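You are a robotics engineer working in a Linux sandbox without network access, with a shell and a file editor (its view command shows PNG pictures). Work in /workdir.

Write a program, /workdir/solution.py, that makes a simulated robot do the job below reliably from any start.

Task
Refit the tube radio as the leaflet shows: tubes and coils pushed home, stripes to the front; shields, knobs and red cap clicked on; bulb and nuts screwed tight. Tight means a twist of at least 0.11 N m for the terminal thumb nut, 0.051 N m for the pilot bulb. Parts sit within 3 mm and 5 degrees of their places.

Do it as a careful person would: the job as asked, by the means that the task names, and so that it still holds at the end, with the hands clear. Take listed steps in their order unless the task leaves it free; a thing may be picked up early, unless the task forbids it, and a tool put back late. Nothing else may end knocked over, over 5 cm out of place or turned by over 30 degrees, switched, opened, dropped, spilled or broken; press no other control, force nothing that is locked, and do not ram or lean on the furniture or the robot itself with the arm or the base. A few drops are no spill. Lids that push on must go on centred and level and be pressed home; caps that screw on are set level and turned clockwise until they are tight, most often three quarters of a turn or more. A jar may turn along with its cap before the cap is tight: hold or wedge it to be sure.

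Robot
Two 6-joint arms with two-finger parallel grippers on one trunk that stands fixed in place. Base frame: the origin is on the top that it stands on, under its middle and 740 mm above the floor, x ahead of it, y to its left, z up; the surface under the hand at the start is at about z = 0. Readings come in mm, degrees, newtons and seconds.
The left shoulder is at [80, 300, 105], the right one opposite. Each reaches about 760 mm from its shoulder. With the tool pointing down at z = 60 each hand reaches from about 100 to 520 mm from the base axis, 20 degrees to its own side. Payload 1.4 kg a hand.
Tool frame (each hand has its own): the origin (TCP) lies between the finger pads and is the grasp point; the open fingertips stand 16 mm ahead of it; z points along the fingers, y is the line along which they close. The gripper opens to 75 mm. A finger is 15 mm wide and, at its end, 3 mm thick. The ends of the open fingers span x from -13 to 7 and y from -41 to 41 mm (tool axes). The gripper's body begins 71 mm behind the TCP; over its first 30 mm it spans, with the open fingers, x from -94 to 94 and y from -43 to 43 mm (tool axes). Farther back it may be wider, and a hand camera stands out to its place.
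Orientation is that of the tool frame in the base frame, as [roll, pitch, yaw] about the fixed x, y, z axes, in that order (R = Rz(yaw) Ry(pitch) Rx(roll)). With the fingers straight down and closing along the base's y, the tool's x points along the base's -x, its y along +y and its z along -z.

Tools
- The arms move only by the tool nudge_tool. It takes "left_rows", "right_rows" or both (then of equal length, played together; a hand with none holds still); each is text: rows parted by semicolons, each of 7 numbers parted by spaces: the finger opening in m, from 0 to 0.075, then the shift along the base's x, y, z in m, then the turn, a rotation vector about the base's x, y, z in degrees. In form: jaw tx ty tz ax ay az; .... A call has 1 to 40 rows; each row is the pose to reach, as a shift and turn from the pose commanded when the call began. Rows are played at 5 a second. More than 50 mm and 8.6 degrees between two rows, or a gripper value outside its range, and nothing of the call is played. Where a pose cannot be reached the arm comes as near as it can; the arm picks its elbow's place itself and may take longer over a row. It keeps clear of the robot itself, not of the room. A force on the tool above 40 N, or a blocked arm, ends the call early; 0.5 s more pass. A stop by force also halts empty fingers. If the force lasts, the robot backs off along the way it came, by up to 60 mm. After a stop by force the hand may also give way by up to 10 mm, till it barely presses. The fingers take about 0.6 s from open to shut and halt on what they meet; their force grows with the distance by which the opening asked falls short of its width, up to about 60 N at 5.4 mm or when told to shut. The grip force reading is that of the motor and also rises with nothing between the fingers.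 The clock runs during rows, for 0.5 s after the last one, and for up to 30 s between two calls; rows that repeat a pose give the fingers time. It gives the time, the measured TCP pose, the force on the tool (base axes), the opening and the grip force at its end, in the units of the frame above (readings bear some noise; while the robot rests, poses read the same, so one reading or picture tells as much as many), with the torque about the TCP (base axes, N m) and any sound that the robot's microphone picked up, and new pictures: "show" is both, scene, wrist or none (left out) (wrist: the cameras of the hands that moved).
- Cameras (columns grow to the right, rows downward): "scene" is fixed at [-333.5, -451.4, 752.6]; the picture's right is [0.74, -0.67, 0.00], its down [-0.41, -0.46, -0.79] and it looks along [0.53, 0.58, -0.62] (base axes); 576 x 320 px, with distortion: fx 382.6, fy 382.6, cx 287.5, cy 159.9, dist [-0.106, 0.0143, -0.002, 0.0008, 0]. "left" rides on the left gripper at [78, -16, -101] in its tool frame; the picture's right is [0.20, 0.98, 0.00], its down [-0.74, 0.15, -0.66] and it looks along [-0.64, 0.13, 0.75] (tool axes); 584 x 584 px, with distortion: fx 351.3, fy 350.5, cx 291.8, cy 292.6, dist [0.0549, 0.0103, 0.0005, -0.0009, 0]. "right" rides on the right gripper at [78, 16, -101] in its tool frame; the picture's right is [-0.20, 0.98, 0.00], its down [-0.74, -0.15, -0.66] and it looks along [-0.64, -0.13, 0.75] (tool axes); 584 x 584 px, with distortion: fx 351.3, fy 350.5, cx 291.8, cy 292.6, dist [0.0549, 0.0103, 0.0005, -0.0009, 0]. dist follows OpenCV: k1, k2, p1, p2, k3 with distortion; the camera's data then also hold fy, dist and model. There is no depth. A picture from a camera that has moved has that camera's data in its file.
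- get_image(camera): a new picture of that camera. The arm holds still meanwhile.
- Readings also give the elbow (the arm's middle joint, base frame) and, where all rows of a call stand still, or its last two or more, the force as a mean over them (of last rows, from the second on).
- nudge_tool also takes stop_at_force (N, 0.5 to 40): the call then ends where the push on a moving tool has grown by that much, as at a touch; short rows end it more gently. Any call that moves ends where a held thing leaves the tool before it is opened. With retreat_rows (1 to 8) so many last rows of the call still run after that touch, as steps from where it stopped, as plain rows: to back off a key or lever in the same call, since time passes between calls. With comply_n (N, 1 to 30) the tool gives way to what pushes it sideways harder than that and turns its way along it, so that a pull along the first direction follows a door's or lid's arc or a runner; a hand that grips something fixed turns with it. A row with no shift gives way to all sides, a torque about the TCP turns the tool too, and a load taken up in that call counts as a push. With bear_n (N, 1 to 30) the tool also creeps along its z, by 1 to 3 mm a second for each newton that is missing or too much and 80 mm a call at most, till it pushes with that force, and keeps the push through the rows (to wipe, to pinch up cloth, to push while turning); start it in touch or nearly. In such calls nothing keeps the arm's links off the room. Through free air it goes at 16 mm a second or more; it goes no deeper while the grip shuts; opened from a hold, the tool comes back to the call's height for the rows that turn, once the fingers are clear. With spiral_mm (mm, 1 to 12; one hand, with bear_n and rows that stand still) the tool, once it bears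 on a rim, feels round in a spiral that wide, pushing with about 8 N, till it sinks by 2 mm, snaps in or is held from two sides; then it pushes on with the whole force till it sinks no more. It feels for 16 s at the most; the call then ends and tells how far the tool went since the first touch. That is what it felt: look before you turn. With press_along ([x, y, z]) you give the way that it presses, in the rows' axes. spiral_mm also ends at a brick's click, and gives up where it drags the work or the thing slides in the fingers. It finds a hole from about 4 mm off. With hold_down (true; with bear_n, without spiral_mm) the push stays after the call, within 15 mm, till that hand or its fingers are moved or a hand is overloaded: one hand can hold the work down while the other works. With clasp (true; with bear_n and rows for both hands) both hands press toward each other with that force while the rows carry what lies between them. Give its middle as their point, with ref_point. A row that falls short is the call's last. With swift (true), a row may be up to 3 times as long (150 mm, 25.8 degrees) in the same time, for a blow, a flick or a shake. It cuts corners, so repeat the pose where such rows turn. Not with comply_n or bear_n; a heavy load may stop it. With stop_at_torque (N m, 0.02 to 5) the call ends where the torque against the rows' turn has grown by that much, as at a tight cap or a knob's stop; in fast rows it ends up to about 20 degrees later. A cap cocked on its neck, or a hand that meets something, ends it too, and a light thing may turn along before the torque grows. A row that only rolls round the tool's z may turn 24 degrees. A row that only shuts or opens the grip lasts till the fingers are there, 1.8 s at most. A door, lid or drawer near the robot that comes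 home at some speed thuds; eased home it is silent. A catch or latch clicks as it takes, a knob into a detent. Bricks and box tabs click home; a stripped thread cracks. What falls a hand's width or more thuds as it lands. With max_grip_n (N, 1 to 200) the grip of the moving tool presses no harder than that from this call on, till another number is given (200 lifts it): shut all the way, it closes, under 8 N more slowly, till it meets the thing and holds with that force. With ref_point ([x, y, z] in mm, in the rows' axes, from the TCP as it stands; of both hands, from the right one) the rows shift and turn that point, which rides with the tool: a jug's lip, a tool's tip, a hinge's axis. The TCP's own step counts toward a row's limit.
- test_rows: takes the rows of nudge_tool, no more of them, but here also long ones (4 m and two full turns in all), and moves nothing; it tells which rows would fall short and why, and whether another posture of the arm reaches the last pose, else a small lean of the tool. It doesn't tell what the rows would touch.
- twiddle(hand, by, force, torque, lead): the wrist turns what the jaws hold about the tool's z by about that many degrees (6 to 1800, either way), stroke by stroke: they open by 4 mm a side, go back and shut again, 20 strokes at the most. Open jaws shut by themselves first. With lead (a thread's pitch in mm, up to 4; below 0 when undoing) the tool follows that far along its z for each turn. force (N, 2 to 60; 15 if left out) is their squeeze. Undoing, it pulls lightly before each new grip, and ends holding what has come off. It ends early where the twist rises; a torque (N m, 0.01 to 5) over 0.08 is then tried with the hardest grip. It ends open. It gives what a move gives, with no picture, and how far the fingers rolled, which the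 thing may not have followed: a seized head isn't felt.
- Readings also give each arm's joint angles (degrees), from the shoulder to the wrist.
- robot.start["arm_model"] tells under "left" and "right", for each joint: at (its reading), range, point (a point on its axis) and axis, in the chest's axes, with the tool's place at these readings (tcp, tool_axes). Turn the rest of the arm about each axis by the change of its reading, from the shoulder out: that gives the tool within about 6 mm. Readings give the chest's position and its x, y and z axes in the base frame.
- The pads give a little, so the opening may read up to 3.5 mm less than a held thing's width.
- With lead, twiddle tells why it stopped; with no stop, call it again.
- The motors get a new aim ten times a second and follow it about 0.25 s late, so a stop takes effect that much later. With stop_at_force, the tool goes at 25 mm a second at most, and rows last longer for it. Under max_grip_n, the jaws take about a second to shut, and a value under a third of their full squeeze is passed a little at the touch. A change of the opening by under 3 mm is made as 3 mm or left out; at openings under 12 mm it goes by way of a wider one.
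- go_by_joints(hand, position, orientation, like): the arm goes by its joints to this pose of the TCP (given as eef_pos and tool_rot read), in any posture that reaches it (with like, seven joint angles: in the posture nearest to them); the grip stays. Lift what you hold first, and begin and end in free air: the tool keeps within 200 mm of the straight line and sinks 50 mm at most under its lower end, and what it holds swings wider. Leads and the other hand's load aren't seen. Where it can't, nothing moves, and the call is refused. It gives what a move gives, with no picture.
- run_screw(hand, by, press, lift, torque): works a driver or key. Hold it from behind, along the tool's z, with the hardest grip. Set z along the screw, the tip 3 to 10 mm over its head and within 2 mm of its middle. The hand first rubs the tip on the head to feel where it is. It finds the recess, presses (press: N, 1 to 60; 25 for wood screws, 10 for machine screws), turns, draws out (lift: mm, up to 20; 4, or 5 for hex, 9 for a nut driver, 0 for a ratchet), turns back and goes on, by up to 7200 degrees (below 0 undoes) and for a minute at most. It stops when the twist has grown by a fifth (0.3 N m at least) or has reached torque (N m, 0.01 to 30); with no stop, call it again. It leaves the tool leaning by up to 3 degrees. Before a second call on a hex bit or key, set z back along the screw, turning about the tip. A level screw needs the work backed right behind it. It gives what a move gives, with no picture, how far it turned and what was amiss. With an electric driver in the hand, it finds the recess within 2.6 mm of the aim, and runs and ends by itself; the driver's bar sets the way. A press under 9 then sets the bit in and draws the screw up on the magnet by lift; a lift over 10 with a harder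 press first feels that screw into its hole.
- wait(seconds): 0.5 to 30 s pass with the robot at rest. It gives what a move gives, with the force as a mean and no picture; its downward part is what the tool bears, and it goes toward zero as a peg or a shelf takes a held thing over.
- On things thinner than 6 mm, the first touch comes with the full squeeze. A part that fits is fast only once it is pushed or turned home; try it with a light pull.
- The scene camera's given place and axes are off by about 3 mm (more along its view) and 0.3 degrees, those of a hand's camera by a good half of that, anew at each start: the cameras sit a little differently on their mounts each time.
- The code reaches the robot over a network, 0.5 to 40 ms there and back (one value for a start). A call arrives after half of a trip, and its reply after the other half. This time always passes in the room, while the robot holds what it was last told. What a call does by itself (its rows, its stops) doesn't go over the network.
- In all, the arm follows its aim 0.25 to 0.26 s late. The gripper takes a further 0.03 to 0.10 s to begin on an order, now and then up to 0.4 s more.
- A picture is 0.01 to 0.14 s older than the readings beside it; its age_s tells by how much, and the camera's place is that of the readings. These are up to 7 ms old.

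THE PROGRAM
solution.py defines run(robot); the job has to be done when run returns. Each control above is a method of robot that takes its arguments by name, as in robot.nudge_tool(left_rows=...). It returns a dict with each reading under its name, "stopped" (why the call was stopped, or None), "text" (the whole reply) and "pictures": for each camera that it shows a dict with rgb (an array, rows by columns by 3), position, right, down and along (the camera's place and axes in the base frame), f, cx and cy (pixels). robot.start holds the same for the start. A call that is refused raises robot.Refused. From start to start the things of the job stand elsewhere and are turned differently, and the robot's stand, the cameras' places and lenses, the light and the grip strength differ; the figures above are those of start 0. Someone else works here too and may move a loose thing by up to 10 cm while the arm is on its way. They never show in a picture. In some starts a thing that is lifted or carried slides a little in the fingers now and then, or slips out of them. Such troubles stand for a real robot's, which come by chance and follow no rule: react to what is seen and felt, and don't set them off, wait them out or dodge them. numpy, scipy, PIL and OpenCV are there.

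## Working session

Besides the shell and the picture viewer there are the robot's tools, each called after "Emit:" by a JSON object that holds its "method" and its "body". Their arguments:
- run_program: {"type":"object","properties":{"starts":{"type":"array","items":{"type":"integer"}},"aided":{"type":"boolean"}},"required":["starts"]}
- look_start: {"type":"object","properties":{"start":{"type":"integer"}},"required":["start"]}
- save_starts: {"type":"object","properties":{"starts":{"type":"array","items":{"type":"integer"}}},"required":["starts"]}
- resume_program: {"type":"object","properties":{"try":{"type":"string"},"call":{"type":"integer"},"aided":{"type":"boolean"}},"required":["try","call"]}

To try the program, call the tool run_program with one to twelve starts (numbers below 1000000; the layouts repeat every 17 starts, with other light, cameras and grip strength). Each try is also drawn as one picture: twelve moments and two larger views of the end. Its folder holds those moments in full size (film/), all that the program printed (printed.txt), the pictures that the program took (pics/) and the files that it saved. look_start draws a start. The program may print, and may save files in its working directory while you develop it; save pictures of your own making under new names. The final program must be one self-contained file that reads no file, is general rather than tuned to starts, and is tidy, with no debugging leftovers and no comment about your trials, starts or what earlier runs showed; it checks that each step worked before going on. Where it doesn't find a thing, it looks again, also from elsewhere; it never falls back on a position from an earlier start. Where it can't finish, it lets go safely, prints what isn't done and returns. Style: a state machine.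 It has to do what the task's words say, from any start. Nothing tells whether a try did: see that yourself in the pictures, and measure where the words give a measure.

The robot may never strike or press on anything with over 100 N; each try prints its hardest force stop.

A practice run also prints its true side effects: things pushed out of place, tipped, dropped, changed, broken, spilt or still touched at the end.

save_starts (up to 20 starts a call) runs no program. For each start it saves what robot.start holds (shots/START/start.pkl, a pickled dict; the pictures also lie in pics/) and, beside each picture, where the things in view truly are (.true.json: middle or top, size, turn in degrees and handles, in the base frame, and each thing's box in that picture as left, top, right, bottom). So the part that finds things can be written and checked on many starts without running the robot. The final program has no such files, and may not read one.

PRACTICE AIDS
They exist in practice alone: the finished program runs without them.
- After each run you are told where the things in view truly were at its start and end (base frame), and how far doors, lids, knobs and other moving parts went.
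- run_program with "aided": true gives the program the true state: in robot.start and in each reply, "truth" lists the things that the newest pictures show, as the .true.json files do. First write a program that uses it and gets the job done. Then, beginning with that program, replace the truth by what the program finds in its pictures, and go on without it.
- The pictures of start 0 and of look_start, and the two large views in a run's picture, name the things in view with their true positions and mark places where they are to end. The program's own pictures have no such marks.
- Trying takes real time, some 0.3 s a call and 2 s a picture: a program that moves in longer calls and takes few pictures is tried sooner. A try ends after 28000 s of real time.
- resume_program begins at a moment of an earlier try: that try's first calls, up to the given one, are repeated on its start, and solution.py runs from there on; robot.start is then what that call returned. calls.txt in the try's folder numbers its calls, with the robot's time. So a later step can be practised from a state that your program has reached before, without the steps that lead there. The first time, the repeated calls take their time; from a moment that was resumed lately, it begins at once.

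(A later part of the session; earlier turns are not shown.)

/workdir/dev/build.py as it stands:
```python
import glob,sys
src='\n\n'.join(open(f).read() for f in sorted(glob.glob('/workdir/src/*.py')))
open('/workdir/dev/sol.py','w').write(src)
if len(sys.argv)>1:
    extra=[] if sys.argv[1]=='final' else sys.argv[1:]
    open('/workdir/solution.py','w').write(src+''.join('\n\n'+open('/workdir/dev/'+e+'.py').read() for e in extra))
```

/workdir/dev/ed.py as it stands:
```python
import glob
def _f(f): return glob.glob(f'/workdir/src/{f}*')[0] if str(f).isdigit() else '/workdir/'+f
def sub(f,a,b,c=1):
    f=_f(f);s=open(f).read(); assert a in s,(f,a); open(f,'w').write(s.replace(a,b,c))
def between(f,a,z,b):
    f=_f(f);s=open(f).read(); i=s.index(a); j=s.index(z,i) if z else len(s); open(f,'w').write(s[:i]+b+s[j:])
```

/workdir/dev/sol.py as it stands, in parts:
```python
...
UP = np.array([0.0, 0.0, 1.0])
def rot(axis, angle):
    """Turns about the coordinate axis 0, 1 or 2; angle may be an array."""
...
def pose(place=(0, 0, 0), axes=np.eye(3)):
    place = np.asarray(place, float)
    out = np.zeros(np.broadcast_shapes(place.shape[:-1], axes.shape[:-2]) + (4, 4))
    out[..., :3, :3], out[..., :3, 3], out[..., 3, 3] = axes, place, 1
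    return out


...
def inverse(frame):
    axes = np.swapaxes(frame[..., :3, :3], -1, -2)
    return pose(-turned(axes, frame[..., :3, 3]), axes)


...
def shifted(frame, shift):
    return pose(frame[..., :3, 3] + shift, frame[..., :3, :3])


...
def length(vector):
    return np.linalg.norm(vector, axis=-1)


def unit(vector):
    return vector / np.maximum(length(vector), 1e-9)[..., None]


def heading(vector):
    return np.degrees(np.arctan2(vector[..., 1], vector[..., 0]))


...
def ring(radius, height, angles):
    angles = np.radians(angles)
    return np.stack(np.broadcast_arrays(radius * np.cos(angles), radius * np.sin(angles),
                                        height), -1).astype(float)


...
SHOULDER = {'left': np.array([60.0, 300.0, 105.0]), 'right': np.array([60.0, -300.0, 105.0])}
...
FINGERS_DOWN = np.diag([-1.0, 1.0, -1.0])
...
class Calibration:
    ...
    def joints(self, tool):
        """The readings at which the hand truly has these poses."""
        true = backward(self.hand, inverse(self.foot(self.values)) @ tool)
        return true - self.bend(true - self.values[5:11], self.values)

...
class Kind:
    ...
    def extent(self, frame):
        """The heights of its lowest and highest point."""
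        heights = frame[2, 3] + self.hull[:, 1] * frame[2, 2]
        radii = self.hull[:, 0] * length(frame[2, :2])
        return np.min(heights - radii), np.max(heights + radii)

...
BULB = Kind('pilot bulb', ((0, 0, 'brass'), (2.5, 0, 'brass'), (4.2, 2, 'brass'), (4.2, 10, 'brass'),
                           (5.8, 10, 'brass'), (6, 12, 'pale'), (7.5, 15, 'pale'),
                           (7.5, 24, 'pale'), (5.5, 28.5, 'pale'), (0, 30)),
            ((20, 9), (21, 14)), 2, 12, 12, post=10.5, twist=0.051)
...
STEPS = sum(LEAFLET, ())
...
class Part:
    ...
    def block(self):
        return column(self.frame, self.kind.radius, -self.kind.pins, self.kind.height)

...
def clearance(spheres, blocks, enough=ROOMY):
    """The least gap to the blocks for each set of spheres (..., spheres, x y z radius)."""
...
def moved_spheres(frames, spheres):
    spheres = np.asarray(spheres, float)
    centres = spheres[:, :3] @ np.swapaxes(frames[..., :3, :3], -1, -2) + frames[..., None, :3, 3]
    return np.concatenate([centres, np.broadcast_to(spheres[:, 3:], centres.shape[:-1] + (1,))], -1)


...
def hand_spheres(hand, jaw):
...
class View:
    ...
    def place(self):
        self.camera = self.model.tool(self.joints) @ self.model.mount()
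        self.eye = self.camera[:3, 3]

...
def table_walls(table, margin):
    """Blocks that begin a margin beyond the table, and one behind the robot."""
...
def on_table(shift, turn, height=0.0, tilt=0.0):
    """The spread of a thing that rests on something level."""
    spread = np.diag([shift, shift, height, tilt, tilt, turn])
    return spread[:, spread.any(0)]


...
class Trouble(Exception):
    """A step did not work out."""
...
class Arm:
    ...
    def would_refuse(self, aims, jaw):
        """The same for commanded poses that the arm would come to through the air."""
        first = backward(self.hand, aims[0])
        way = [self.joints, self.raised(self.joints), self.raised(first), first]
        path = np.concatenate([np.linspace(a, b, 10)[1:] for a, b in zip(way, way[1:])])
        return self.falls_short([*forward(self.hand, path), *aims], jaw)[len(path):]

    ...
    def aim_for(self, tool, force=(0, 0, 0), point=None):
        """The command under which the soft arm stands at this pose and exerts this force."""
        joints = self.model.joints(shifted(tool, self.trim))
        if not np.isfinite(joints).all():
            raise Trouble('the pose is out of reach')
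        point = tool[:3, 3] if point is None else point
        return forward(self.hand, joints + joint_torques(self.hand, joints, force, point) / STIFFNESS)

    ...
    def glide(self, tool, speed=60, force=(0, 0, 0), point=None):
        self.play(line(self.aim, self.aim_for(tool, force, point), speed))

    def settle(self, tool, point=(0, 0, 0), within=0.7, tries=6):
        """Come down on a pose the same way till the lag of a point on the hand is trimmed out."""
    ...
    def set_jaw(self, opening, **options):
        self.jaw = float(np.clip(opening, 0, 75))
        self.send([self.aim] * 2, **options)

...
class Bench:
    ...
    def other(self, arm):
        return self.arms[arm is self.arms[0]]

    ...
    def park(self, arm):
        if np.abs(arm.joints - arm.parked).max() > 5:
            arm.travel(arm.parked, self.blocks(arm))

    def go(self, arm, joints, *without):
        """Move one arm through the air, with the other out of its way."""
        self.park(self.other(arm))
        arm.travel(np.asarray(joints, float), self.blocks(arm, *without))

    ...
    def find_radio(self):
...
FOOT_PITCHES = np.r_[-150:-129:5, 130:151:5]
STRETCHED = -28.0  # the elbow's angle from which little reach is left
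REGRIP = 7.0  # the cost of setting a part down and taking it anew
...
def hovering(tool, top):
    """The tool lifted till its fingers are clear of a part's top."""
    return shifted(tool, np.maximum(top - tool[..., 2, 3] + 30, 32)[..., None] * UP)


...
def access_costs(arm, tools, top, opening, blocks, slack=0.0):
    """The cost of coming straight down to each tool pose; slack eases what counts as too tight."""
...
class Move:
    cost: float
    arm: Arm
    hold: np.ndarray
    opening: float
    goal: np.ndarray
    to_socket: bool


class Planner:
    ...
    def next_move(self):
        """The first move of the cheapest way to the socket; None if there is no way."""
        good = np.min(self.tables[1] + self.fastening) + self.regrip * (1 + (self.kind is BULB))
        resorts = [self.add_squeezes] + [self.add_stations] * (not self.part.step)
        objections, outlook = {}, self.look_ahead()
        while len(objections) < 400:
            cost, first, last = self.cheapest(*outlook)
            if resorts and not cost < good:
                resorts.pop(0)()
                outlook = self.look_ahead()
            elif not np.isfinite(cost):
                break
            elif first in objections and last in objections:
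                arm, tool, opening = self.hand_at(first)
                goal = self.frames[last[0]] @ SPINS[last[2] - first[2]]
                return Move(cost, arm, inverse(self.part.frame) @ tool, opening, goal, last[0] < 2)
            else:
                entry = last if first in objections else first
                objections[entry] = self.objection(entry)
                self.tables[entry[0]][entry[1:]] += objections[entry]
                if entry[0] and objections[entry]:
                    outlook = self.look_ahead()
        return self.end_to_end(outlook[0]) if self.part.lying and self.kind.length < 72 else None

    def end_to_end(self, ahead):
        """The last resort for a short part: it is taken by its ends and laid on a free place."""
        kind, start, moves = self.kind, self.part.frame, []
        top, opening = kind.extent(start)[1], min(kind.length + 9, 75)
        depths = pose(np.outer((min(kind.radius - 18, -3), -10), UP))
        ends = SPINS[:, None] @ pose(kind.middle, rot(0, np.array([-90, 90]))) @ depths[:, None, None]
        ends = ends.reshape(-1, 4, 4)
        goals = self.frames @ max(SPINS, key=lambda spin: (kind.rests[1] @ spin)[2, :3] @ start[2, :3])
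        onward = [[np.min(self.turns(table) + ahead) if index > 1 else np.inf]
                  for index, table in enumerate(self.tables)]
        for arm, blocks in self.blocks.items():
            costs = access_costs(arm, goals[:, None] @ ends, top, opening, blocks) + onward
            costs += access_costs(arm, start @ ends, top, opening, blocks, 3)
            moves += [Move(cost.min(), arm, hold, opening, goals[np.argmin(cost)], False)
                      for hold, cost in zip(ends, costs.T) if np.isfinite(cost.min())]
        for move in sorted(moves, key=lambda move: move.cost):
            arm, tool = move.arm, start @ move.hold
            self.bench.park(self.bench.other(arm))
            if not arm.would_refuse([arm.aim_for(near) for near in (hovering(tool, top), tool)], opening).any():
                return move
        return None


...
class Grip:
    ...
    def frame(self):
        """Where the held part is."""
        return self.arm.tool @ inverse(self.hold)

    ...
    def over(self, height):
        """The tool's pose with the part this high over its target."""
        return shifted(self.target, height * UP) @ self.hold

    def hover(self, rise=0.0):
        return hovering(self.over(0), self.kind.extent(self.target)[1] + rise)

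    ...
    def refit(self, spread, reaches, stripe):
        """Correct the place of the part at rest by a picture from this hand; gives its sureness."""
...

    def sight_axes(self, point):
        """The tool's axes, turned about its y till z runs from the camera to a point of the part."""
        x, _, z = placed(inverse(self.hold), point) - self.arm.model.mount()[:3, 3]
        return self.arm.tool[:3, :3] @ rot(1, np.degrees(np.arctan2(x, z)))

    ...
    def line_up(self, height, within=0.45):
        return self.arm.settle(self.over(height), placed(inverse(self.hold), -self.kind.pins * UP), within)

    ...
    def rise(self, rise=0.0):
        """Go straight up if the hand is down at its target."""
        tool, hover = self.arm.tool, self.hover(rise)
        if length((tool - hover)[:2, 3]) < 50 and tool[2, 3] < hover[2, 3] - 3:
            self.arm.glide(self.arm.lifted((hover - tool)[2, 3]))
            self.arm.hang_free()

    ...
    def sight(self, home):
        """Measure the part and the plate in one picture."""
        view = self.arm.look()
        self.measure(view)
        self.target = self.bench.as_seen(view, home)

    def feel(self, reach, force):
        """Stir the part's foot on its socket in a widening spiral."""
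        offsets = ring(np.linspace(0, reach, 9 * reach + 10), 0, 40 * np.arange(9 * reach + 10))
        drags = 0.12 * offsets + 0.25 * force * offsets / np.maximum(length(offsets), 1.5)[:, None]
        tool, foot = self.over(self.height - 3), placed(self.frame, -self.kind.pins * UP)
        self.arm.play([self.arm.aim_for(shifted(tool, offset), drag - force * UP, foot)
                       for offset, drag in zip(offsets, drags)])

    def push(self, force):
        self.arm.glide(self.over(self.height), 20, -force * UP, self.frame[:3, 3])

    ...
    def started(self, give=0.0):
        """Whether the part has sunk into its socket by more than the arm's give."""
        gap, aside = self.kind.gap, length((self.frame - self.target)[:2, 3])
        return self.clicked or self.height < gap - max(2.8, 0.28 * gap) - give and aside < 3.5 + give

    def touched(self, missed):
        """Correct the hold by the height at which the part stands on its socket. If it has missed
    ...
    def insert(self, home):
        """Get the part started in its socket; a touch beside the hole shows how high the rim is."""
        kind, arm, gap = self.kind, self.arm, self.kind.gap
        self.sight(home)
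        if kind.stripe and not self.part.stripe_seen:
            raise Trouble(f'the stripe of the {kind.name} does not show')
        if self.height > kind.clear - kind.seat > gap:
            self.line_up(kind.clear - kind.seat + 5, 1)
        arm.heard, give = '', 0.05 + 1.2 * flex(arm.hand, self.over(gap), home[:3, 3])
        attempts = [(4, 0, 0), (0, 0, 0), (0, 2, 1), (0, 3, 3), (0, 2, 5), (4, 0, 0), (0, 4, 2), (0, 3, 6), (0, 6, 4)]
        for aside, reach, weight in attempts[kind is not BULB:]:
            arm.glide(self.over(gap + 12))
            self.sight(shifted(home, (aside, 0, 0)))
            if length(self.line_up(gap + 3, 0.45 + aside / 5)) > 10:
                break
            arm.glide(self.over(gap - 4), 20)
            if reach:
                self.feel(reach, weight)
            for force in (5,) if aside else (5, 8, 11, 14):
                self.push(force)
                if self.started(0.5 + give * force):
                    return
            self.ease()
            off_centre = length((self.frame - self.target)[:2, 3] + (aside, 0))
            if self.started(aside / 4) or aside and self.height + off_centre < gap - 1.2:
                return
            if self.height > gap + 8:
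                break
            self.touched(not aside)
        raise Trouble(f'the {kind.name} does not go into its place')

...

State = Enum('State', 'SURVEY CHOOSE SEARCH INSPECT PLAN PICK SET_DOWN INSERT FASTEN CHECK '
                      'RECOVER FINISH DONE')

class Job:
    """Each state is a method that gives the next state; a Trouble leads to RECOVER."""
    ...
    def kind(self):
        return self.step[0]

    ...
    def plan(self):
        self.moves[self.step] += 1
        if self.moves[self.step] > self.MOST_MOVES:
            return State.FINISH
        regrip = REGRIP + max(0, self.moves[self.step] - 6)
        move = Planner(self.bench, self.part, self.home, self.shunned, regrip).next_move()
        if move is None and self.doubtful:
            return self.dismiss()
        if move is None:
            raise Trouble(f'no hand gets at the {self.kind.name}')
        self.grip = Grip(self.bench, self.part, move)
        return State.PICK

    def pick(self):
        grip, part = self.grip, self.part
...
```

```bash
cd /workdir/dev; export OMP_NUM_THREADS=1 OPENBLAS_NUM_THREADS=1; python - <<'E'
from ed import *
between(80,"        attempts = [(4, 0, 0)","        raise Trouble(f'the {kind.name} does not go into",'''        attempts = [(7, 0, 0), (0, 0, 0), (0, 2, 1), (0, 3, 3), (0, 2, 5), (-7, 0, 0), (0, 4, 2), (0, 3, 6), (0, 6, 4)]
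        for aside, reach, weight in attempts[kind is not BULB:]:
            arm.glide(self.over(gap + 12))
            self.sight(shifted(home, (aside if kind is BULB else 0.6 * aside, 0, 0)))
            if length(self.line_up(gap + 3, 1.25 if aside else 0.45)) > 10:
                break
            arm.glide(self.over(gap - 4), 20)
            if reach:
                self.feel(reach, weight)
            for force in (5, 5) if aside else (5, 8, 11, 14):
                self.push(force)
                if counts and self.started(0.5 + give * force):
                    return
            self.ease()
            if counts and self.started(bool(aside)):
                return
            if self.height > gap + 8:
                break
            self.touched(not aside)
''')
sub(80,"""            arm.glide(self.over(gap + 12))
            self.sight(shifted(home, (aside if kind is BULB else 0.6 * aside, 0, 0)))
""","""            counts = not (aside and kind is BULB)
            arm.glide(self.over(gap + 12))
            self.sight(shifted(home, (aside * (7 if kind is BULB else 4), 0, 0)))
""")
sub(80,"[(7, 0, 0), (0, 0, 0), (0, 2, 1), (0, 3, 3), (0, 2, 5), (-7, 0, 0),","[(1, 0, 0), (0, 0, 0), (0, 2, 1), (0, 3, 3), (0, 2, 5), (-1, 0, 0),")
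sub(80,"self.started(bool(aside))","self.started(abs(aside))")
sub(80,"""    def sight_axes(self, point):""",'''    def rake(self):
        """Shove the part toward the move's goal with the shut fingertips."""
        arm, way = self.arm, (self.move.goal - self.origin)[:3, 3]
        arm.set_jaw(0)
        self.bench.go(arm, arm.model.joints(self.hover()))
        self.refit(on_table(1, 1), (5, 3, 2), False)
        arm.settle(self.over(6), tries=3)
        arm.glide(self.over(0), 20)
        self.part.handled = True
        self.part.frame = self.origin = self.target = shifted(self.target, way)
        arm.glide(self.over(0), 15)
        self.rise()

    def sight_axes(self, point):''')
sub(70,"""        good = np.min(self.tables[1]""","""        if self.cramped() and (move := self.rake()):
            return move
        good = np.min(self.tables[1]""")
sub(70,"""        return self.end_to_end(outlook[0]) if self.part.lying and self.kind.length < 72 else None
""","""        return self.part.lying and self.kind.length < 72 and self.end_to_end(outlook[0]) or self.rake()
""")
sub(70,'"""The last resort for a short part: it is taken by its ends and laid on a free place."""','"""A short part is taken by its ends and laid on a free place."""')
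between(70,"        for move in sorted(moves, key",None,'''        return self.first_allowed(moves)

    def cramped(self):
        """Whether the part lies close to something, and the hand has failed there."""
        room = clearance(moved_spheres(self.part.frame, self.kind.spheres()), self.bench.blocks(None, self.part))
        return room < 15 and any(length(tool[:3, 3] - self.part.middle) < 35 for tool in self.shunned)

    def escapes(self):
        """Free shifts over the table that give the part more room or easier reach, with their gains."""
        ways = ring(np.arange(0, 81, 5), 0, np.arange(0, 360, 15)[:, None] + heading(self.part.frame[:3, 2]))
        spheres = moved_spheres(pose(ways) @ self.part.frame, self.kind.spheres())
        room = clearance(spheres, self.bench.blocks(None, self.part) + table_walls(self.bench.table, -20), 40.0)
        reach = np.min([length((self.part.middle + ways - shoulder)[..., :2]) for shoulder in SHOULDER.values()], 0)
        ease = room - np.maximum(np.abs(reach - 340) - 160, 0) / 3 - length(ways) / 6
        gains = (ease - ease[0, 0]) * np.logical_and.accumulate(room > min(room[0, 0], 3) - 0.5, 1)
        return [(way[np.argmax(gain)], gain.max()) for way, gain in zip(ways, gains) if gain.max() > 2]

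    def rake(self):
        """Shut fingers come down as far behind a low part as they can, and shove or roll it free."""
        part, top, moves = self.part, self.kind.extent(self.part.frame)[1], []
        tips = hand_spheres('left', 0)[hand_spheres('left', 0)[:, 2] > -20]
        escapes = self.escapes() if (part.lying or self.kind.squat) and not part.step else []
        for (way, gain), behind in itertools.product(escapes, np.radians([100, 65, 45, 25, 5])):
            side = np.cos(behind) * UP - np.sin(behind) * unit(way)
            tools = pose(part.middle + 70 * side, RAKES) @ pose(-15 * UP)
            for _ in range(5):
                gaps = clearance(moved_spheres(tools, tips), [part.block()], 70.0)
                tools = shifted(tools, np.outer(2 - 3.5 * side[2] - gaps, side))
            unsure = max(side[2], 0) * (8 + 30 * (unit(way) @ part.frame[:3, 2]) ** 2)
            for arm, blocks in self.blocks.items():
                costs = np.full(len(tools), unsure - gain / 2)
                for share in (0, 1, 0.6, 0.3):
                    free = np.isfinite(costs)
                    costs[free] += access_costs(arm, shifted(tools[free], share * way), top, 0, blocks, 1) / 3
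                moves += [Move(costs[i], arm, inverse(part.frame) @ tools[i], 0, shifted(part.frame, way), False)
                          for i in np.argsort(costs)[:2] if np.isfinite(costs[i])]
        return self.first_allowed(moves)

    def first_allowed(self, moves):
        """The cheapest of these moves for which the robot would take the hand to the part."""
        top = self.kind.extent(self.part.frame)[1]
        for move in sorted(moves, key=lambda move: move.cost):
            arm, tool = move.arm, self.part.frame @ move.hold
            self.bench.park(self.bench.other(arm))
            if not arm.would_refuse([arm.aim_for(near) for near in (hovering(tool, top), tool)], move.opening).any():
                return move
        return None
''')
sub(70,"STRETCHED = ","""RAKES = np.array([rot(2, turn) @ rot(0, slant) @ rot(1, pitch) @ FINGERS_DOWN for turn in range(0, 360, 15)
                  for slant in range(-30, 31, 15) for pitch in range(-50, 51, 25)])
STRETCHED = """)
sub(70,"    opening: float\n","    opening: float  # 0 for a shove\n")
sub(90,"PLAN PICK SET_DOWN INSERT FASTEN CHECK '\n                      'RECOVER FINISH DONE')","PLAN RAKE PICK SET_DOWN INSERT FASTEN CHECK RECOVER FINISH DONE')")
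sub(90,"""        return State.PICK

""","""        return State.PICK if move.opening else State.RAKE

    def rake(self):
        print(f'Shoving the {self.kind.name} into the open.')
        self.grip.rake()
        self.grip = None
        return State.INSPECT

""")
E
python build.py; awk 'length>120' sol.py; grep -n "def ring" -A4 sol.py;  grep -n "def shifted" -A4 sol.py; sed -n 822,826p ../runs/043_start175/calls.txt; sed -n 950,956p ../runs/043_start176/calls.txt
cat > rsx.py <<'E'
def run(robot):
    robot.start['pictures'] = {h: robot.get_image(camera=h)['pictures'][h] for h in SHOULDER}
    j = JOB[0] = Job(robot); j.bench.find_radio()
    for s in STEPS[:2]: j.step = s; j.bench.parts.append(Part(s[0], j.home, 1, step=s)); j.done.append(s)
    j.step = None; f = Job.choose
    Job.choose = lambda s: State.FINISH if len(s.done) >= 3 else f(s)
    j.run()
E
python build.py hook kk hook3 rsx
```

```text
102:def ring(radius, height, angles):
103-    angles = np.radians(angles)
104-    return np.stack(np.broadcast_arrays(radius * np.cos(angles), radius * np.sin(angles),
105-                                        height), -1).astype(float)
106-
68:def shifted(frame, shift):
69-    return pose(frame[..., :3, 3] + shift, frame[..., :3, :3])
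70-
71-
72-def twisted(frame, twist):
822 822.2 s nudge_tool
823 822.2 s test_rows
824 822.9 s nudge_tool
825 823.1 s test_rows
826 823.1 s test_rows
950 918.3 s test_rows
951 920.5 s nudge_tool
952 920.5 s test_rows
953 921.4 s nudge_tool
954 921.5 s test_rows
955 921.5 s test_rows
956 923.6 s nudge_tool
```

```bash
cd /workdir; ls; ls dev | head -100; wc -l src/*; cat dev/build.py; cat dev/rsx.py
```

```text
dev
pics
runs
shots
solution.py
src
start0
CAL.pkl
LAY.pkl
O.pkl
R.pkl
aid.py
an1.py
an2.py
ba.py
ba2.py
build.py
c1.py
c2.py
c3.py
c4.py
cal.py
cal2.py
cap1.py
dat.py
dbg.py
e1.py
ed.py
ei.py
ex1.py
ex10.py
ex11.py
ex12.py
ex13.py
ex14.py
ex15.py
ex16.py
ex2.py
ex3.py
ex4.py
ex5.py
ex6.py
ex7.py
ex8.py
ex9.py
exlib.py
f165.py
fake.py
final_037.py
final_041.py
final_043.py
final_pre026.py
fl.py
fl2.py
fv.py
hook.py
hook2.py
hook3.py
hv.py
ins.py
ins2.py
insp
kin.py
kin0.py
kk.py
lay.py
lim.py
ly.py
ly2.py
m1.py
m2.py
m3.py
m4.py
m5.py
m6.py
m7.py
mech.py
mk_held.py
mk_insp.py
ml.py
mont.py
mv.py
off.py
off1.py
p1.py
p2.py
p3.py
pm.py
pn.py
q.py
q1.py
q2.py
q3.py
q4.py
q5.py
q6.py
q7.py
q8.py
rect.py
rect2.py
res.py
res.txt
rp.py
rp2.py
rsx.py
s1.py
s2.py
    19 src/00_head.py
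    87 src/10_geometry.py
   152 src/20_kinematics.py
    43 src/25_contours.py
   202 src/30_things.py
   107 src/35_room.py
   158 src/40_vision.py
    77 src/42_plate.py
   244 src/44_finding.py
   257 src/60_arm.py
   241 src/65_bench.py
   276 src/70_planning.py
   318 src/80_handling.py
   236 src/90_job.py
  2417 total
import glob,sys
src='\n\n'.join(open(f).read() for f in sorted(glob.glob('/workdir/src/*.py')))
open('/workdir/dev/sol.py','w').write(src)
if len(sys.argv)>1:
    extra=[] if sys.argv[1]=='final' else sys.argv[1:]
    open('/workdir/solution.py','w').write(src+''.join('\n\n'+open('/workdir/dev/'+e+'.py').read() for e in extra))
def run(robot):
    robot.start['pictures'] = {h: robot.get_image(camera=h)['pictures'][h] for h in SHOULDER}
    j = JOB[0] = Job(robot); j.bench.find_radio()
    for s in STEPS[:2]: j.step = s; j.bench.parts.append(Part(s[0], j.home, 1, step=s)); j.done.append(s)
    j.step = None; f = Job.choose
    Job.choose = lambda s: State.FINISH if len(s.done) >= 3 else f(s)
    j.run()
```

```bash
cd /workdir; cat src/80_handling.py
```

```text
# ---------------------------------------------------------------------------------- handling

class Grip:
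    """One part in one hand, from the approach to the release."""

    def __init__(self, bench, part, move):
        self.bench, self.part, self.kind = bench, part, part.kind
        self.move, self.arm = move, move.arm
        self.origin = self.target = part.frame
        self.anchor = self.hold = move.hold  # anchor: as it was taken, or last slipped or touched
        self.depth_doubt = 3.0               # how far it may be off along the camera's sight
        self.missed = False                  # whether the hand did not find it
        self.setbacks = 0
        self.by_ends = abs(move.hold[2, 1]) > 0.9
        self.span = self.kind.length if self.by_ends else 2 * self.kind.radius
        self.arm.heard = ''

    @property
    def frame(self):
        """Where the held part is."""
        return self.arm.tool @ inverse(self.hold)

    @property
    def height(self):
        return self.frame[2, 3] - self.target[2, 3]

    @property
    def holding(self):
        return self.arm.jaw == 0 and self.arm.width > 0.8 * self.kind.radius

    @property
    def clicked(self):
        return 'snap' in self.arm.heard or 'click' in self.arm.heard

    def over(self, height):
        """The tool's pose with the part this high over its target."""
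        return shifted(self.target, height * UP) @ self.hold

    def hover(self, rise=0.0):
        return hovering(self.over(0), self.kind.extent(self.target)[1] + rise)

    # Picking up.

    def refit(self, spread, reaches, stripe):
        """Correct the place of the part at rest by a picture from this hand; gives its sureness."""
        part, view = self.part, self.arm.look()
        blocks = self.bench.blocks(None, part)
        match = match_part(self.kind, part.frame, [view], spread, reaches, blocks)
        part.frame = match.frame
        if stripe and self.kind.stripe and not part.step:
            self.bench.views.append(view)
            frame, shows = find_stripe(self.kind, part.frame, self.bench.views, blocks)
            if shows or not part.stripe_seen:
                part.frame, part.stripe_seen = frame, shows
        self.origin = self.target = part.frame
        return max(sureness(self.kind, part.frame, [view], blocks), 0.38 * match.share)

    def approach(self):
        """Hover over the part; False if it lies otherwise than planned."""
        arm, planned = self.arm, self.target
        arm.jaw = self.move.opening
        self.bench.go(arm, arm.model.joints(self.hover()))
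        sure = self.refit(on_table(2.5, 2 * self.part.lying, 0.6), (12, 8, 4, 2), not self.by_ends)
        if sure < (0.1 if self.part.step else 0.17):
            self.missed = True
            raise Trouble(f'the {self.kind.name} does not show under the hand')
        change = twist_between(planned, self.target)
        return length(change[:3]) < 6 and length(change[3:]) < 10

    def take(self):
        arm = self.arm
        arm.trim = np.maximum(self.hover()[2, 3] - arm.tool[2, 3], 0) * UP
        arm.settle(self.hover(-10), tries=1)
        if length(arm.settle(self.over(0))) > 3:
            raise Trouble(f'the fingers do not get round the {self.kind.name}')
        self.refit(on_table(1.5, 2 * self.part.lying, 0.5), (6, 3, 2), self.move.to_socket)
        self.close()

    def close(self):
        """Shut the fingers, which draws the part to their middle and squares it."""
        arm = self.arm
        pinch = pose(self.hold[2, 3] * UP)
        held = inverse(arm.tool) @ self.target @ pinch
        arm.set_jaw(0, max_grip_n=200)
        self.part.handled = True
        if not 0.6 * self.span < arm.width < self.span + 3:
            arm.set_jaw(self.move.opening)
            self.missed = True
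            raise Trouble(f'the fingers missed the {self.kind.name}')
        square = np.cross(held[:3, 2], unit(held[:3, 2] * ((0, 1, 0) if self.by_ends else (1, 0, 1))))
        square = unit(square) * np.degrees(np.arcsin(length(square)))
        self.anchor = self.hold = pinch @ inverse(twisted(held, np.r_[0, -held[1, 3], 0, square]))
        if self.part.lying:
            self.origin = self.target = self.frame
        arm.heard = ''

    def lift(self):
        self.arm.load = moved_spheres(inverse(self.hold), self.kind.spheres())
        self.arm.glide(self.over(15), 30)
        self.arm.glide(self.hover())
        self.measure(self.arm.look())

    def rake(self):
        """Shove the part toward the move's goal with the shut fingertips."""
        arm, way = self.arm, (self.move.goal - self.origin)[:3, 3]
        arm.set_jaw(0)
        self.bench.go(arm, arm.model.joints(self.hover()))
        self.refit(on_table(1, 1), (5, 3, 2), False)
        arm.settle(self.over(6), tries=3)
        arm.glide(self.over(0), 20)
        self.part.handled = True
        self.part.frame = self.origin = self.target = shifted(self.target, way)
        arm.glide(self.over(0), 15)
        self.rise()

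    def sight_axes(self, point):
        """The tool's axes, turned about its y till z runs from the camera to a point of the part."""
        x, _, z = placed(inverse(self.hold), point) - self.arm.model.mount()[:3, 3]
        return self.arm.tool[:3, :3] @ rot(1, np.degrees(np.arctan2(x, z)))

    def play_in_fingers(self, slide, swing):
        """The spread of a part that may slide and swing between the pads."""
        axes = self.sight_axes(self.kind.middle)
        shifts, turns = axes * (slide, 0.5, min(slide, self.depth_doubt)), axes * (0.6, swing, 0.6)
        lever = placed(self.frame, self.kind.middle) - self.arm.tool[:3, 3]
        return np.block([[shifts, np.radians(np.cross(turns.T, lever).T)], [np.zeros((3, 3)), turns]])

    def measure(self, view):
        """Find how the part sits in the fingers."""
        kind, tool = self.kind, self.arm.tool
        if not self.holding:
            raise Trouble(f'the {kind.name} has slipped out of the fingers')
        blocks = self.bench.blocks(None, self.part)
        frame = tool @ inverse(self.anchor)
        match = match_part(kind, frame, [view], self.play_in_fingers(0.7, 1.5), (6, 4, 2), blocks)
        wide = self.play_in_fingers(4, 8)
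        slipped = max((match_part(kind, frame, [view], wide, (10, 6, 3, 2), blocks, wide[:, ::2] @ slip)
                       for slip in itertools.product((-1.2, 0, 1.2), repeat=3)), key=lambda other: other.found)
        if slipped.found > 1.25 * match.found + 3 and slipped.share > match.share + 0.185:
            match, self.anchor = slipped, inverse(slipped.frame) @ tool
        frame = match.frame
        if kind.stripe and self.move.to_socket:
            turned_frame, shows = find_stripe(kind, frame, [view], blocks)
            if shows:
                self.anchor = inverse(turned_frame) @ frame @ self.anchor
                self.origin[:] = self.origin @ inverse(frame) @ turned_frame
                frame, self.part.stripe_seen = turned_frame, True
        self.hold, self.part.frame = inverse(frame) @ tool, frame
        self.arm.load = moved_spheres(inverse(self.hold), kind.spheres())
        return match

    # Carrying and setting down.

    def carry(self, target, rise=0.0):
        arm, kind = self.arm, self.kind
        cost = access_costs(arm, (target @ self.hold)[None], kind.extent(target)[1] + rise, self.span + 12,
                            self.bench.blocks(arm, self.part), 3)
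        if target is not self.origin and not np.isfinite(cost[0]):
            raise Trouble(f'the {kind.name} sits awkwardly in the fingers')
        self.target = target
        self.bench.go(arm, arm.model.joints(self.hover(rise)), self.part)

    def line_up(self, height, within=0.45):
        return self.arm.settle(self.over(height), placed(inverse(self.hold), -self.kind.pins * UP), within)

    def set_down(self):
        self.measure(self.arm.look())
        over_holder = gaps_at(self.target[:3, 3], self.bench.holders) < 3
        self.line_up(5 + self.kind.pins * over_holder, 0.8)
        self.arm.glide(self.over(-3), 15)

    def rise(self, rise=0.0):
        """Go straight up if the hand is down at its target."""
        tool, hover = self.arm.tool, self.hover(rise)
        if length((tool - hover)[:2, 3]) < 50 and tool[2, 3] < hover[2, 3] - 3:
            self.arm.glide(self.arm.lifted((hover - tool)[2, 3]))
            self.arm.hang_free()

    def release(self):
        arm = self.arm
        if self.holding:
            with suppress(Trouble):
                arm.glide(arm.tool)
            self.part.frame = self.target
        arm.set_jaw(self.move.opening if self.target is self.origin else self.span + 12)
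        arm.load = arm.load[:0]
        self.rise()

    def abandon(self):
        """Lower what is still in the hand till it rests on something, and let go."""
        if self.holding:
            lowest = self.kind.extent(self.frame)[0]
            self.arm.send(line(self.arm.aim, shifted(self.arm.aim, -lowest * UP), 40), stop_at_force=12)
            self.target = self.frame
            self.release()

    # Fitting.

    def sight(self, home):
        """Measure the part and the plate in one picture."""
        view = self.arm.look()
        self.measure(view)
        self.target = self.bench.as_seen(view, home)

    def feel(self, reach, force):
        """Stir the part's foot on its socket in a widening spiral."""
        offsets = ring(np.linspace(0, reach, 9 * reach + 10), 0, 40 * np.arange(9 * reach + 10))
        drags = 0.12 * offsets + 0.25 * force * offsets / np.maximum(length(offsets), 1.5)[:, None]
        tool, foot = self.over(self.height - 3), placed(self.frame, -self.kind.pins * UP)
        self.arm.play([self.arm.aim_for(shifted(tool, offset), drag - force * UP, foot)
                       for offset, drag in zip(offsets, drags)])

    def push(self, force):
        self.arm.glide(self.over(self.height), 20, -force * UP, self.frame[:3, 3])

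    def ease(self):
        """Take the load off, so that the arm reads true."""
        for force in (3, 1):
            self.push(force)

    def started(self, give=0.0):
        """Whether the part has sunk into its socket by more than the arm's give."""
        gap, aside = self.kind.gap, length((self.frame - self.target)[:2, 3])
        return self.clicked or self.height < gap - max(2.8, 0.28 * gap) - give and aside < 3.5 + give

    def touched(self, missed):
        """Correct the hold by the height at which the part stands on its socket. If it has missed
        the hole, it was most likely misjudged along the camera's sight."""
        ray = self.sight_axes((0, 0, 0))[:, 2]
        way = UP + 8 * missed * ray * ray[2]
        if length((self.frame - self.target)[:2, 3]) < 6:
            shift = way * np.clip(self.kind.gap - self.height, -5, 5) / (way[2] + 0.2)
            self.anchor = self.hold = inverse(shifted(self.frame, shift)) @ self.arm.tool
            self.depth_doubt = 0.4

    def insert(self, home):
        """Get the part started in its socket; a touch beside the hole shows how high the rim is."""
        kind, arm, gap = self.kind, self.arm, self.kind.gap
        self.sight(home)
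        if kind.stripe and not self.part.stripe_seen:
            raise Trouble(f'the stripe of the {kind.name} does not show')
        if self.height > kind.clear - kind.seat > gap:
            self.line_up(kind.clear - kind.seat + 5, 1)
        arm.heard, give = '', 0.05 + 1.2 * flex(arm.hand, self.over(gap), home[:3, 3])
        attempts = [(1, 0, 0), (0, 0, 0), (0, 2, 1), (0, 3, 3), (0, 2, 5), (-1, 0, 0), (0, 4, 2), (0, 3, 6), (0, 6, 4)]
        for aside, reach, weight in attempts[kind is not BULB:]:
            counts = not (aside and kind is BULB)
            arm.glide(self.over(gap + 12))
            self.sight(shifted(home, (aside * (7 if kind is BULB else 4), 0, 0)))
            if length(self.line_up(gap + 3, 1.25 if aside else 0.45)) > 10:
                break
            arm.glide(self.over(gap - 4), 20)
            if reach:
                self.feel(reach, weight)
            for force in (5, 5) if aside else (5, 8, 11, 14):
                self.push(force)
                if counts and self.started(0.5 + give * force):
                    return
            self.ease()
            if counts and self.started(abs(aside)):
                return
            if self.height > gap + 8:
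                break
            self.touched(not aside)
        raise Trouble(f'the {kind.name} does not go into its place')

    def press(self):
        """Push harder and harder till the part clicks; whether it did."""
        for force in range(8, 37, 4):
            self.push(force)
            if self.clicked:
                break
        self.ease()
        return self.clicked

    def furthest_turn(self, way):
        """How far the hand can turn about the part from where it is."""
        arm, turns = self.arm, way * np.arange(8, 241, 8)
        joints = arm.model.joints(self.target @ pose(axes=rot(2, turns)) @ self.hold)
        joints = joints[np.logical_and.accumulate(joint_room(joints) > 3)]
        if not len(joints):
            return 0
        free = arm.room(joints, self.bench.blocks(arm, self.part), self.kind.opening)[:, 0] > 3
        free &= ~arm.falls_short(forward(arm.hand, joints), self.kind.opening)
        return way * 8 * np.logical_and.accumulate(free).sum()

    def screw(self):
        """Turn the part clockwise, stroke by stroke; whether it got tight."""
        kind, arm, level, stops = self.kind, self.arm, self.height, 0
        height, depth = kind.grips[0]
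        self.hold = pose((height + depth) * UP, rot(2, heading(-self.hold[:3, 0])) @ FINGERS_DOWN)
        least, most = self.furthest_turn(-1), self.furthest_turn(1)

        def turn():
            middle = (least + most) / 2
            return middle + wrapped(heading((self.frame @ inverse(self.target))[:3, 0]) - middle)

        def tools(turns):
            return shifted(self.target, level * UP) @ pose(axes=rot(2, turns)) @ self.hold

        def stroke_to(end, step, force):
            turns = np.linspace(turn(), end, int(abs(end - turn()) / step) + 2)[1:]
            return [arm.aim_for(tool, -force * UP) for tool in tools(turns)]

        for _ in range(6 + 4000 // max(most - least, 60)):
            arm.set_jaw(kind.opening)
            arm.play(stroke_to(most, 18, 0), swift=True)
            arm.settle(tools(most), within=0.9, tries=3)
            seen = match_part(kind, shifted(self.target, level * UP), [arm.look()], on_table(0.3, 0, 2), (8, 4, 2))
            level = np.clip(seen.frame[2, 3] - self.target[2, 3], -0.5, kind.gap)
            arm.set_jaw(0, max_grip_n=round(4000 * kind.twist / kind.radius))
            if not self.holding:
                raise Trouble(f'the {kind.name} is no longer between the fingers')
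            reason = arm.send(stroke_to(least, 4 if stops else 7, 3), stop_at_torque=1.5 * kind.twist)
            stops = stops + 1 if 'torque' in reason and most - turn() < 35 else 0
            if stops == 2:
                return True
        return False
```

```bash
cd /workdir; cat src/90_job.py
```

```text
# ------------------------------------------------------------------------- the state machine

State = Enum('State', 'SURVEY CHOOSE SEARCH INSPECT PLAN RAKE PICK SET_DOWN INSERT FASTEN CHECK RECOVER FINISH DONE')


class Job:
    """Each state is a method that gives the next state; a Trouble leads to RECOVER."""
    MOST_TROUBLES, MOST_MOVES = 10, 24  # for one step

    def __init__(self, robot):
        self.bench = Bench(robot)
        self.failures = Trouble, robot.Refused, ValueError, IndexError  # the last two: a fit without data
        self.done, self.troubles, self.moves = [], Counter(), Counter()
        self.shunned, self.lost_at = [], []
        self.step = self.part = self.grip = None

    @property
    def kind(self):
        return self.step[0]

    @property
    def home(self):
        return self.bench.chassis @ pose((*self.step[1], self.kind.seat))

    @property
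    def doubtful(self):
        return self.part.sureness < 0.42 and self.troubles[self.step] > 1 and not self.part.step

    def run(self):
        state = State.SURVEY
        while state is not State.DONE:
            try:
                state = getattr(self, state.name.lower())()
            except self.failures as trouble:
                print(f'{state.name}: {trouble}.')
                self.troubles[self.step] += 1
                state = State.RECOVER if self.troubles[self.step] <= self.MOST_TROUBLES else State.FINISH

    def survey(self):
        bench = self.bench
        if bench.chassis is None:
            bench.find_radio()
        for arm in bench.arms:
            bench.calibrate(arm)
        bench.measure_table(25)
        bench.fixtures[-1] = find_leaflet(bench.views, bench.chassis) or bench.fixtures[-1]
        bench.explore()
        bench.seek(list(bench.missing()), [bench.chassis[:3, 3]], 16)
        return State.CHOOSE

    def choose(self):
        """The next step of the leaflet; where the order is free, awkward parts come last."""
        def candidates(step):
            wanted = sum(other[0] is step[0] for other in STEPS if other not in self.done)
            return [part for part in self.bench.parts if part.step is step] or self.bench.loose(step[0])[:wanted]

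        groups = [[step for step in group if step not in self.done] for group in LEAFLET]
        if not any(groups):
            return State.FINISH
        self.step = min(next(filter(None, groups)),
                        key=lambda step: (self.troubles[step] // 2, any(part.lying for part in candidates(step))))
        parts = candidates(self.step)
        if not parts:
            return State.SEARCH
        self.part = parts[self.troubles[self.step] // 2 % len(parts)]
        return State.PLAN if self.part.step else State.INSPECT

    def lose(self, place):
        """Strike the part off the list and look round its last place."""
        print(f'The {self.kind.name} is not where it was.')
        self.bench.parts = [part for part in self.bench.parts if part is not self.part]
        self.lost_at.append(place * (1, 1, 0))
        if self.part.handled:
            self.bench.strays.add(self.kind)
        self.bench.views = []
        for side in (-1, 1):
            self.bench.look_at(self.lost_at[-1] + 20 * UP, np.array([0, 0.3 * side, 1]), (280, 330))
        self.bench.take_stock(place, 170)
        return State.SEARCH

    def dismiss(self):
        """Take the part for a trick of the eye from now on."""
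        self.bench.phantoms.append(self.part)
        return self.lose(self.part.middle)

    def search(self):
        bench, places = self.bench, self.lost_at or [self.bench.chassis[:3, 3]]
        if not bench.seek([self.kind], places, 12):
            bench.views, bench.phantoms = [], []
            bench.explore()
            if not bench.seek([self.kind], places, 20):
                self.troubles[self.step] += 4
                raise Trouble(f'the {self.kind.name} is not to be found')
        return State.CHOOSE

    def inspect(self):
        """A part that close looks deny twice is passed over; if no other turns up, it is tried."""
        self.moves[self.step] += 1
        if self.moves[self.step] > self.MOST_MOVES:
            return State.FINISH
        losses = sum(length((place - self.part.middle)[:2]) < 15 for place in self.lost_at)
        part = self.bench.inspect(self.part, trusted=losses == 2)
        if part is None:
            return self.dismiss() if losses else self.lose(self.part.middle)
        expected, self.part = self.part, part
        if length(part.middle - expected.middle) > 15 or abs(part.frame[:3, 2] @ expected.frame[:3, 2]) < 0.85:
            return State.INSPECT
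        if self.kind.stripe:
            self.bench.seek_stripe(part)
        return State.PLAN

    def plan(self):
        self.moves[self.step] += 1
        if self.moves[self.step] > self.MOST_MOVES:
            return State.FINISH
        regrip = REGRIP + max(0, self.moves[self.step] - 6)
        move = Planner(self.bench, self.part, self.home, self.shunned, regrip).next_move()
        if move is None and self.doubtful:
            return self.dismiss()
        if move is None:
            raise Trouble(f'no hand gets at the {self.kind.name}')
        self.grip = Grip(self.bench, self.part, move)
        return State.PICK if move.opening else State.RAKE

    def rake(self):
        print(f'Shoving the {self.kind.name} into the open.')
        self.grip.rake()
        self.grip = None
        return State.INSPECT

    def pick(self):
        grip, part = self.grip, self.part
        if not grip.approach():
            return State.PLAN
        grip.take()
        if not part.step:
            grip.lift()
            return State.INSERT if grip.move.to_socket else State.SET_DOWN
        grip.target = shifted(grip.target, (self.home - grip.target)[2, 3] * UP)
        if part.fastenings and not part.fast and grip.height > 0.6 * self.kind.gap:
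            grip.insert(self.home)
        return State.FASTEN

    def set_down(self):
        self.grip.carry(self.grip.move.goal)
        self.grip.set_down()
        self.grip.release()
        self.grip = None
        return State.INSPECT

    def insert(self):
        grip, move = self.grip, self.grip.move
        grip.carry(move.goal, self.kind.rise)
        grip.insert(move.goal)
        self.part.step = self.step
        if self.kind.pins or grip.clicked or fastening_costs(grip.arm, self.kind, move.goal, move.hold) <= REGRIP:
            return State.FASTEN
        grip.ease()
        grip.release()
        return State.CHECK

    def fasten(self):
        if self.kind.twist:
            self.grip.ease()
        self.part.fast |= self.grip.screw() if self.kind.twist else self.grip.press()
        self.part.fastenings += 1
        self.grip.release()
        return State.CHECK

    def check(self):
        """A part is done when it is fast and the pictures do not show it standing out, or when,
        after the hardest push, they show it all the way down."""
        bench, part, heights = self.bench, self.part, []
        bench.views, self.grip = [self.grip.arm.look()], None
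        for side in (0, -1, 1):
            view = bench.look_at(part.middle, np.array([-1, side, 1.2]), part=part) if side else bench.views[0]
            heights += [height for height in [view and bench.gauge(part, self.home, view)] if height is not None]
            if heights and (part.fast and min(heights) < 2.5 or not part.fastenings):
                break
        pushes = 0 if self.kind.twist else min(part.fastenings, 3)
        pressed_home = pushes and heights and np.median(heights) < 0.4 + 0.6 * pushes
        if pressed_home or part.fast and (len(heights) < 2 or min(heights) < 2.5):
            part.frame = self.home
            self.done.append(self.step)
            self.shunned, self.lost_at, bench.phantoms = [], [], []
            return State.CHOOSE
        if not heights:
            return self.lose(part.middle)
        part.frame = shifted(self.home, np.median(heights) * UP)
        return State.PLAN

    def let_go(self):
        """Put a carried part back, open the hand and take it clear."""
        grip = self.grip
        if grip.holding and len(grip.arm.load) and not self.part.step:
            grip.rise(self.kind.rise * grip.move.to_socket)
            grip.carry(grip.origin)
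            grip.set_down()
        grip.release()

    def recover(self):
        grip = self.grip
        if grip is None:
            return State.CHOOSE if self.step else State.SURVEY
        grip.setbacks += 1
        dropped, place = len(grip.arm.load) and (grip.setbacks > 2 or not grip.holding), grip.frame[:3, 3]
        if not dropped:
            self.shunned.append(grip.over(0))
        if grip.clicked and grip.move.to_socket and not (dropped or self.kind.twist):
            self.part.step, self.part.fast = self.step, True
        if grip.setbacks > 2:
            grip.abandon()
        self.let_go()
        if self.part.step:
            return State.CHECK
        self.grip = None
        if grip.missed and self.doubtful:
            return self.dismiss()
        return self.lose(place) if dropped else State.CHOOSE

    def finish(self):
        if self.grip:
            with suppress(*self.failures):
                self.let_go()
            with suppress(*self.failures):
                self.grip.abandon()
        for arm in self.bench.arms:
            with suppress(*self.failures):
                self.bench.park(arm)
        left = [step[0].name for step in STEPS if step not in self.done]
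        print('Not done: ' + ', '.join(left) + '.' if left else 'The radio is refitted.')
        return State.DONE


def run(robot):
    Job(robot).run()
```

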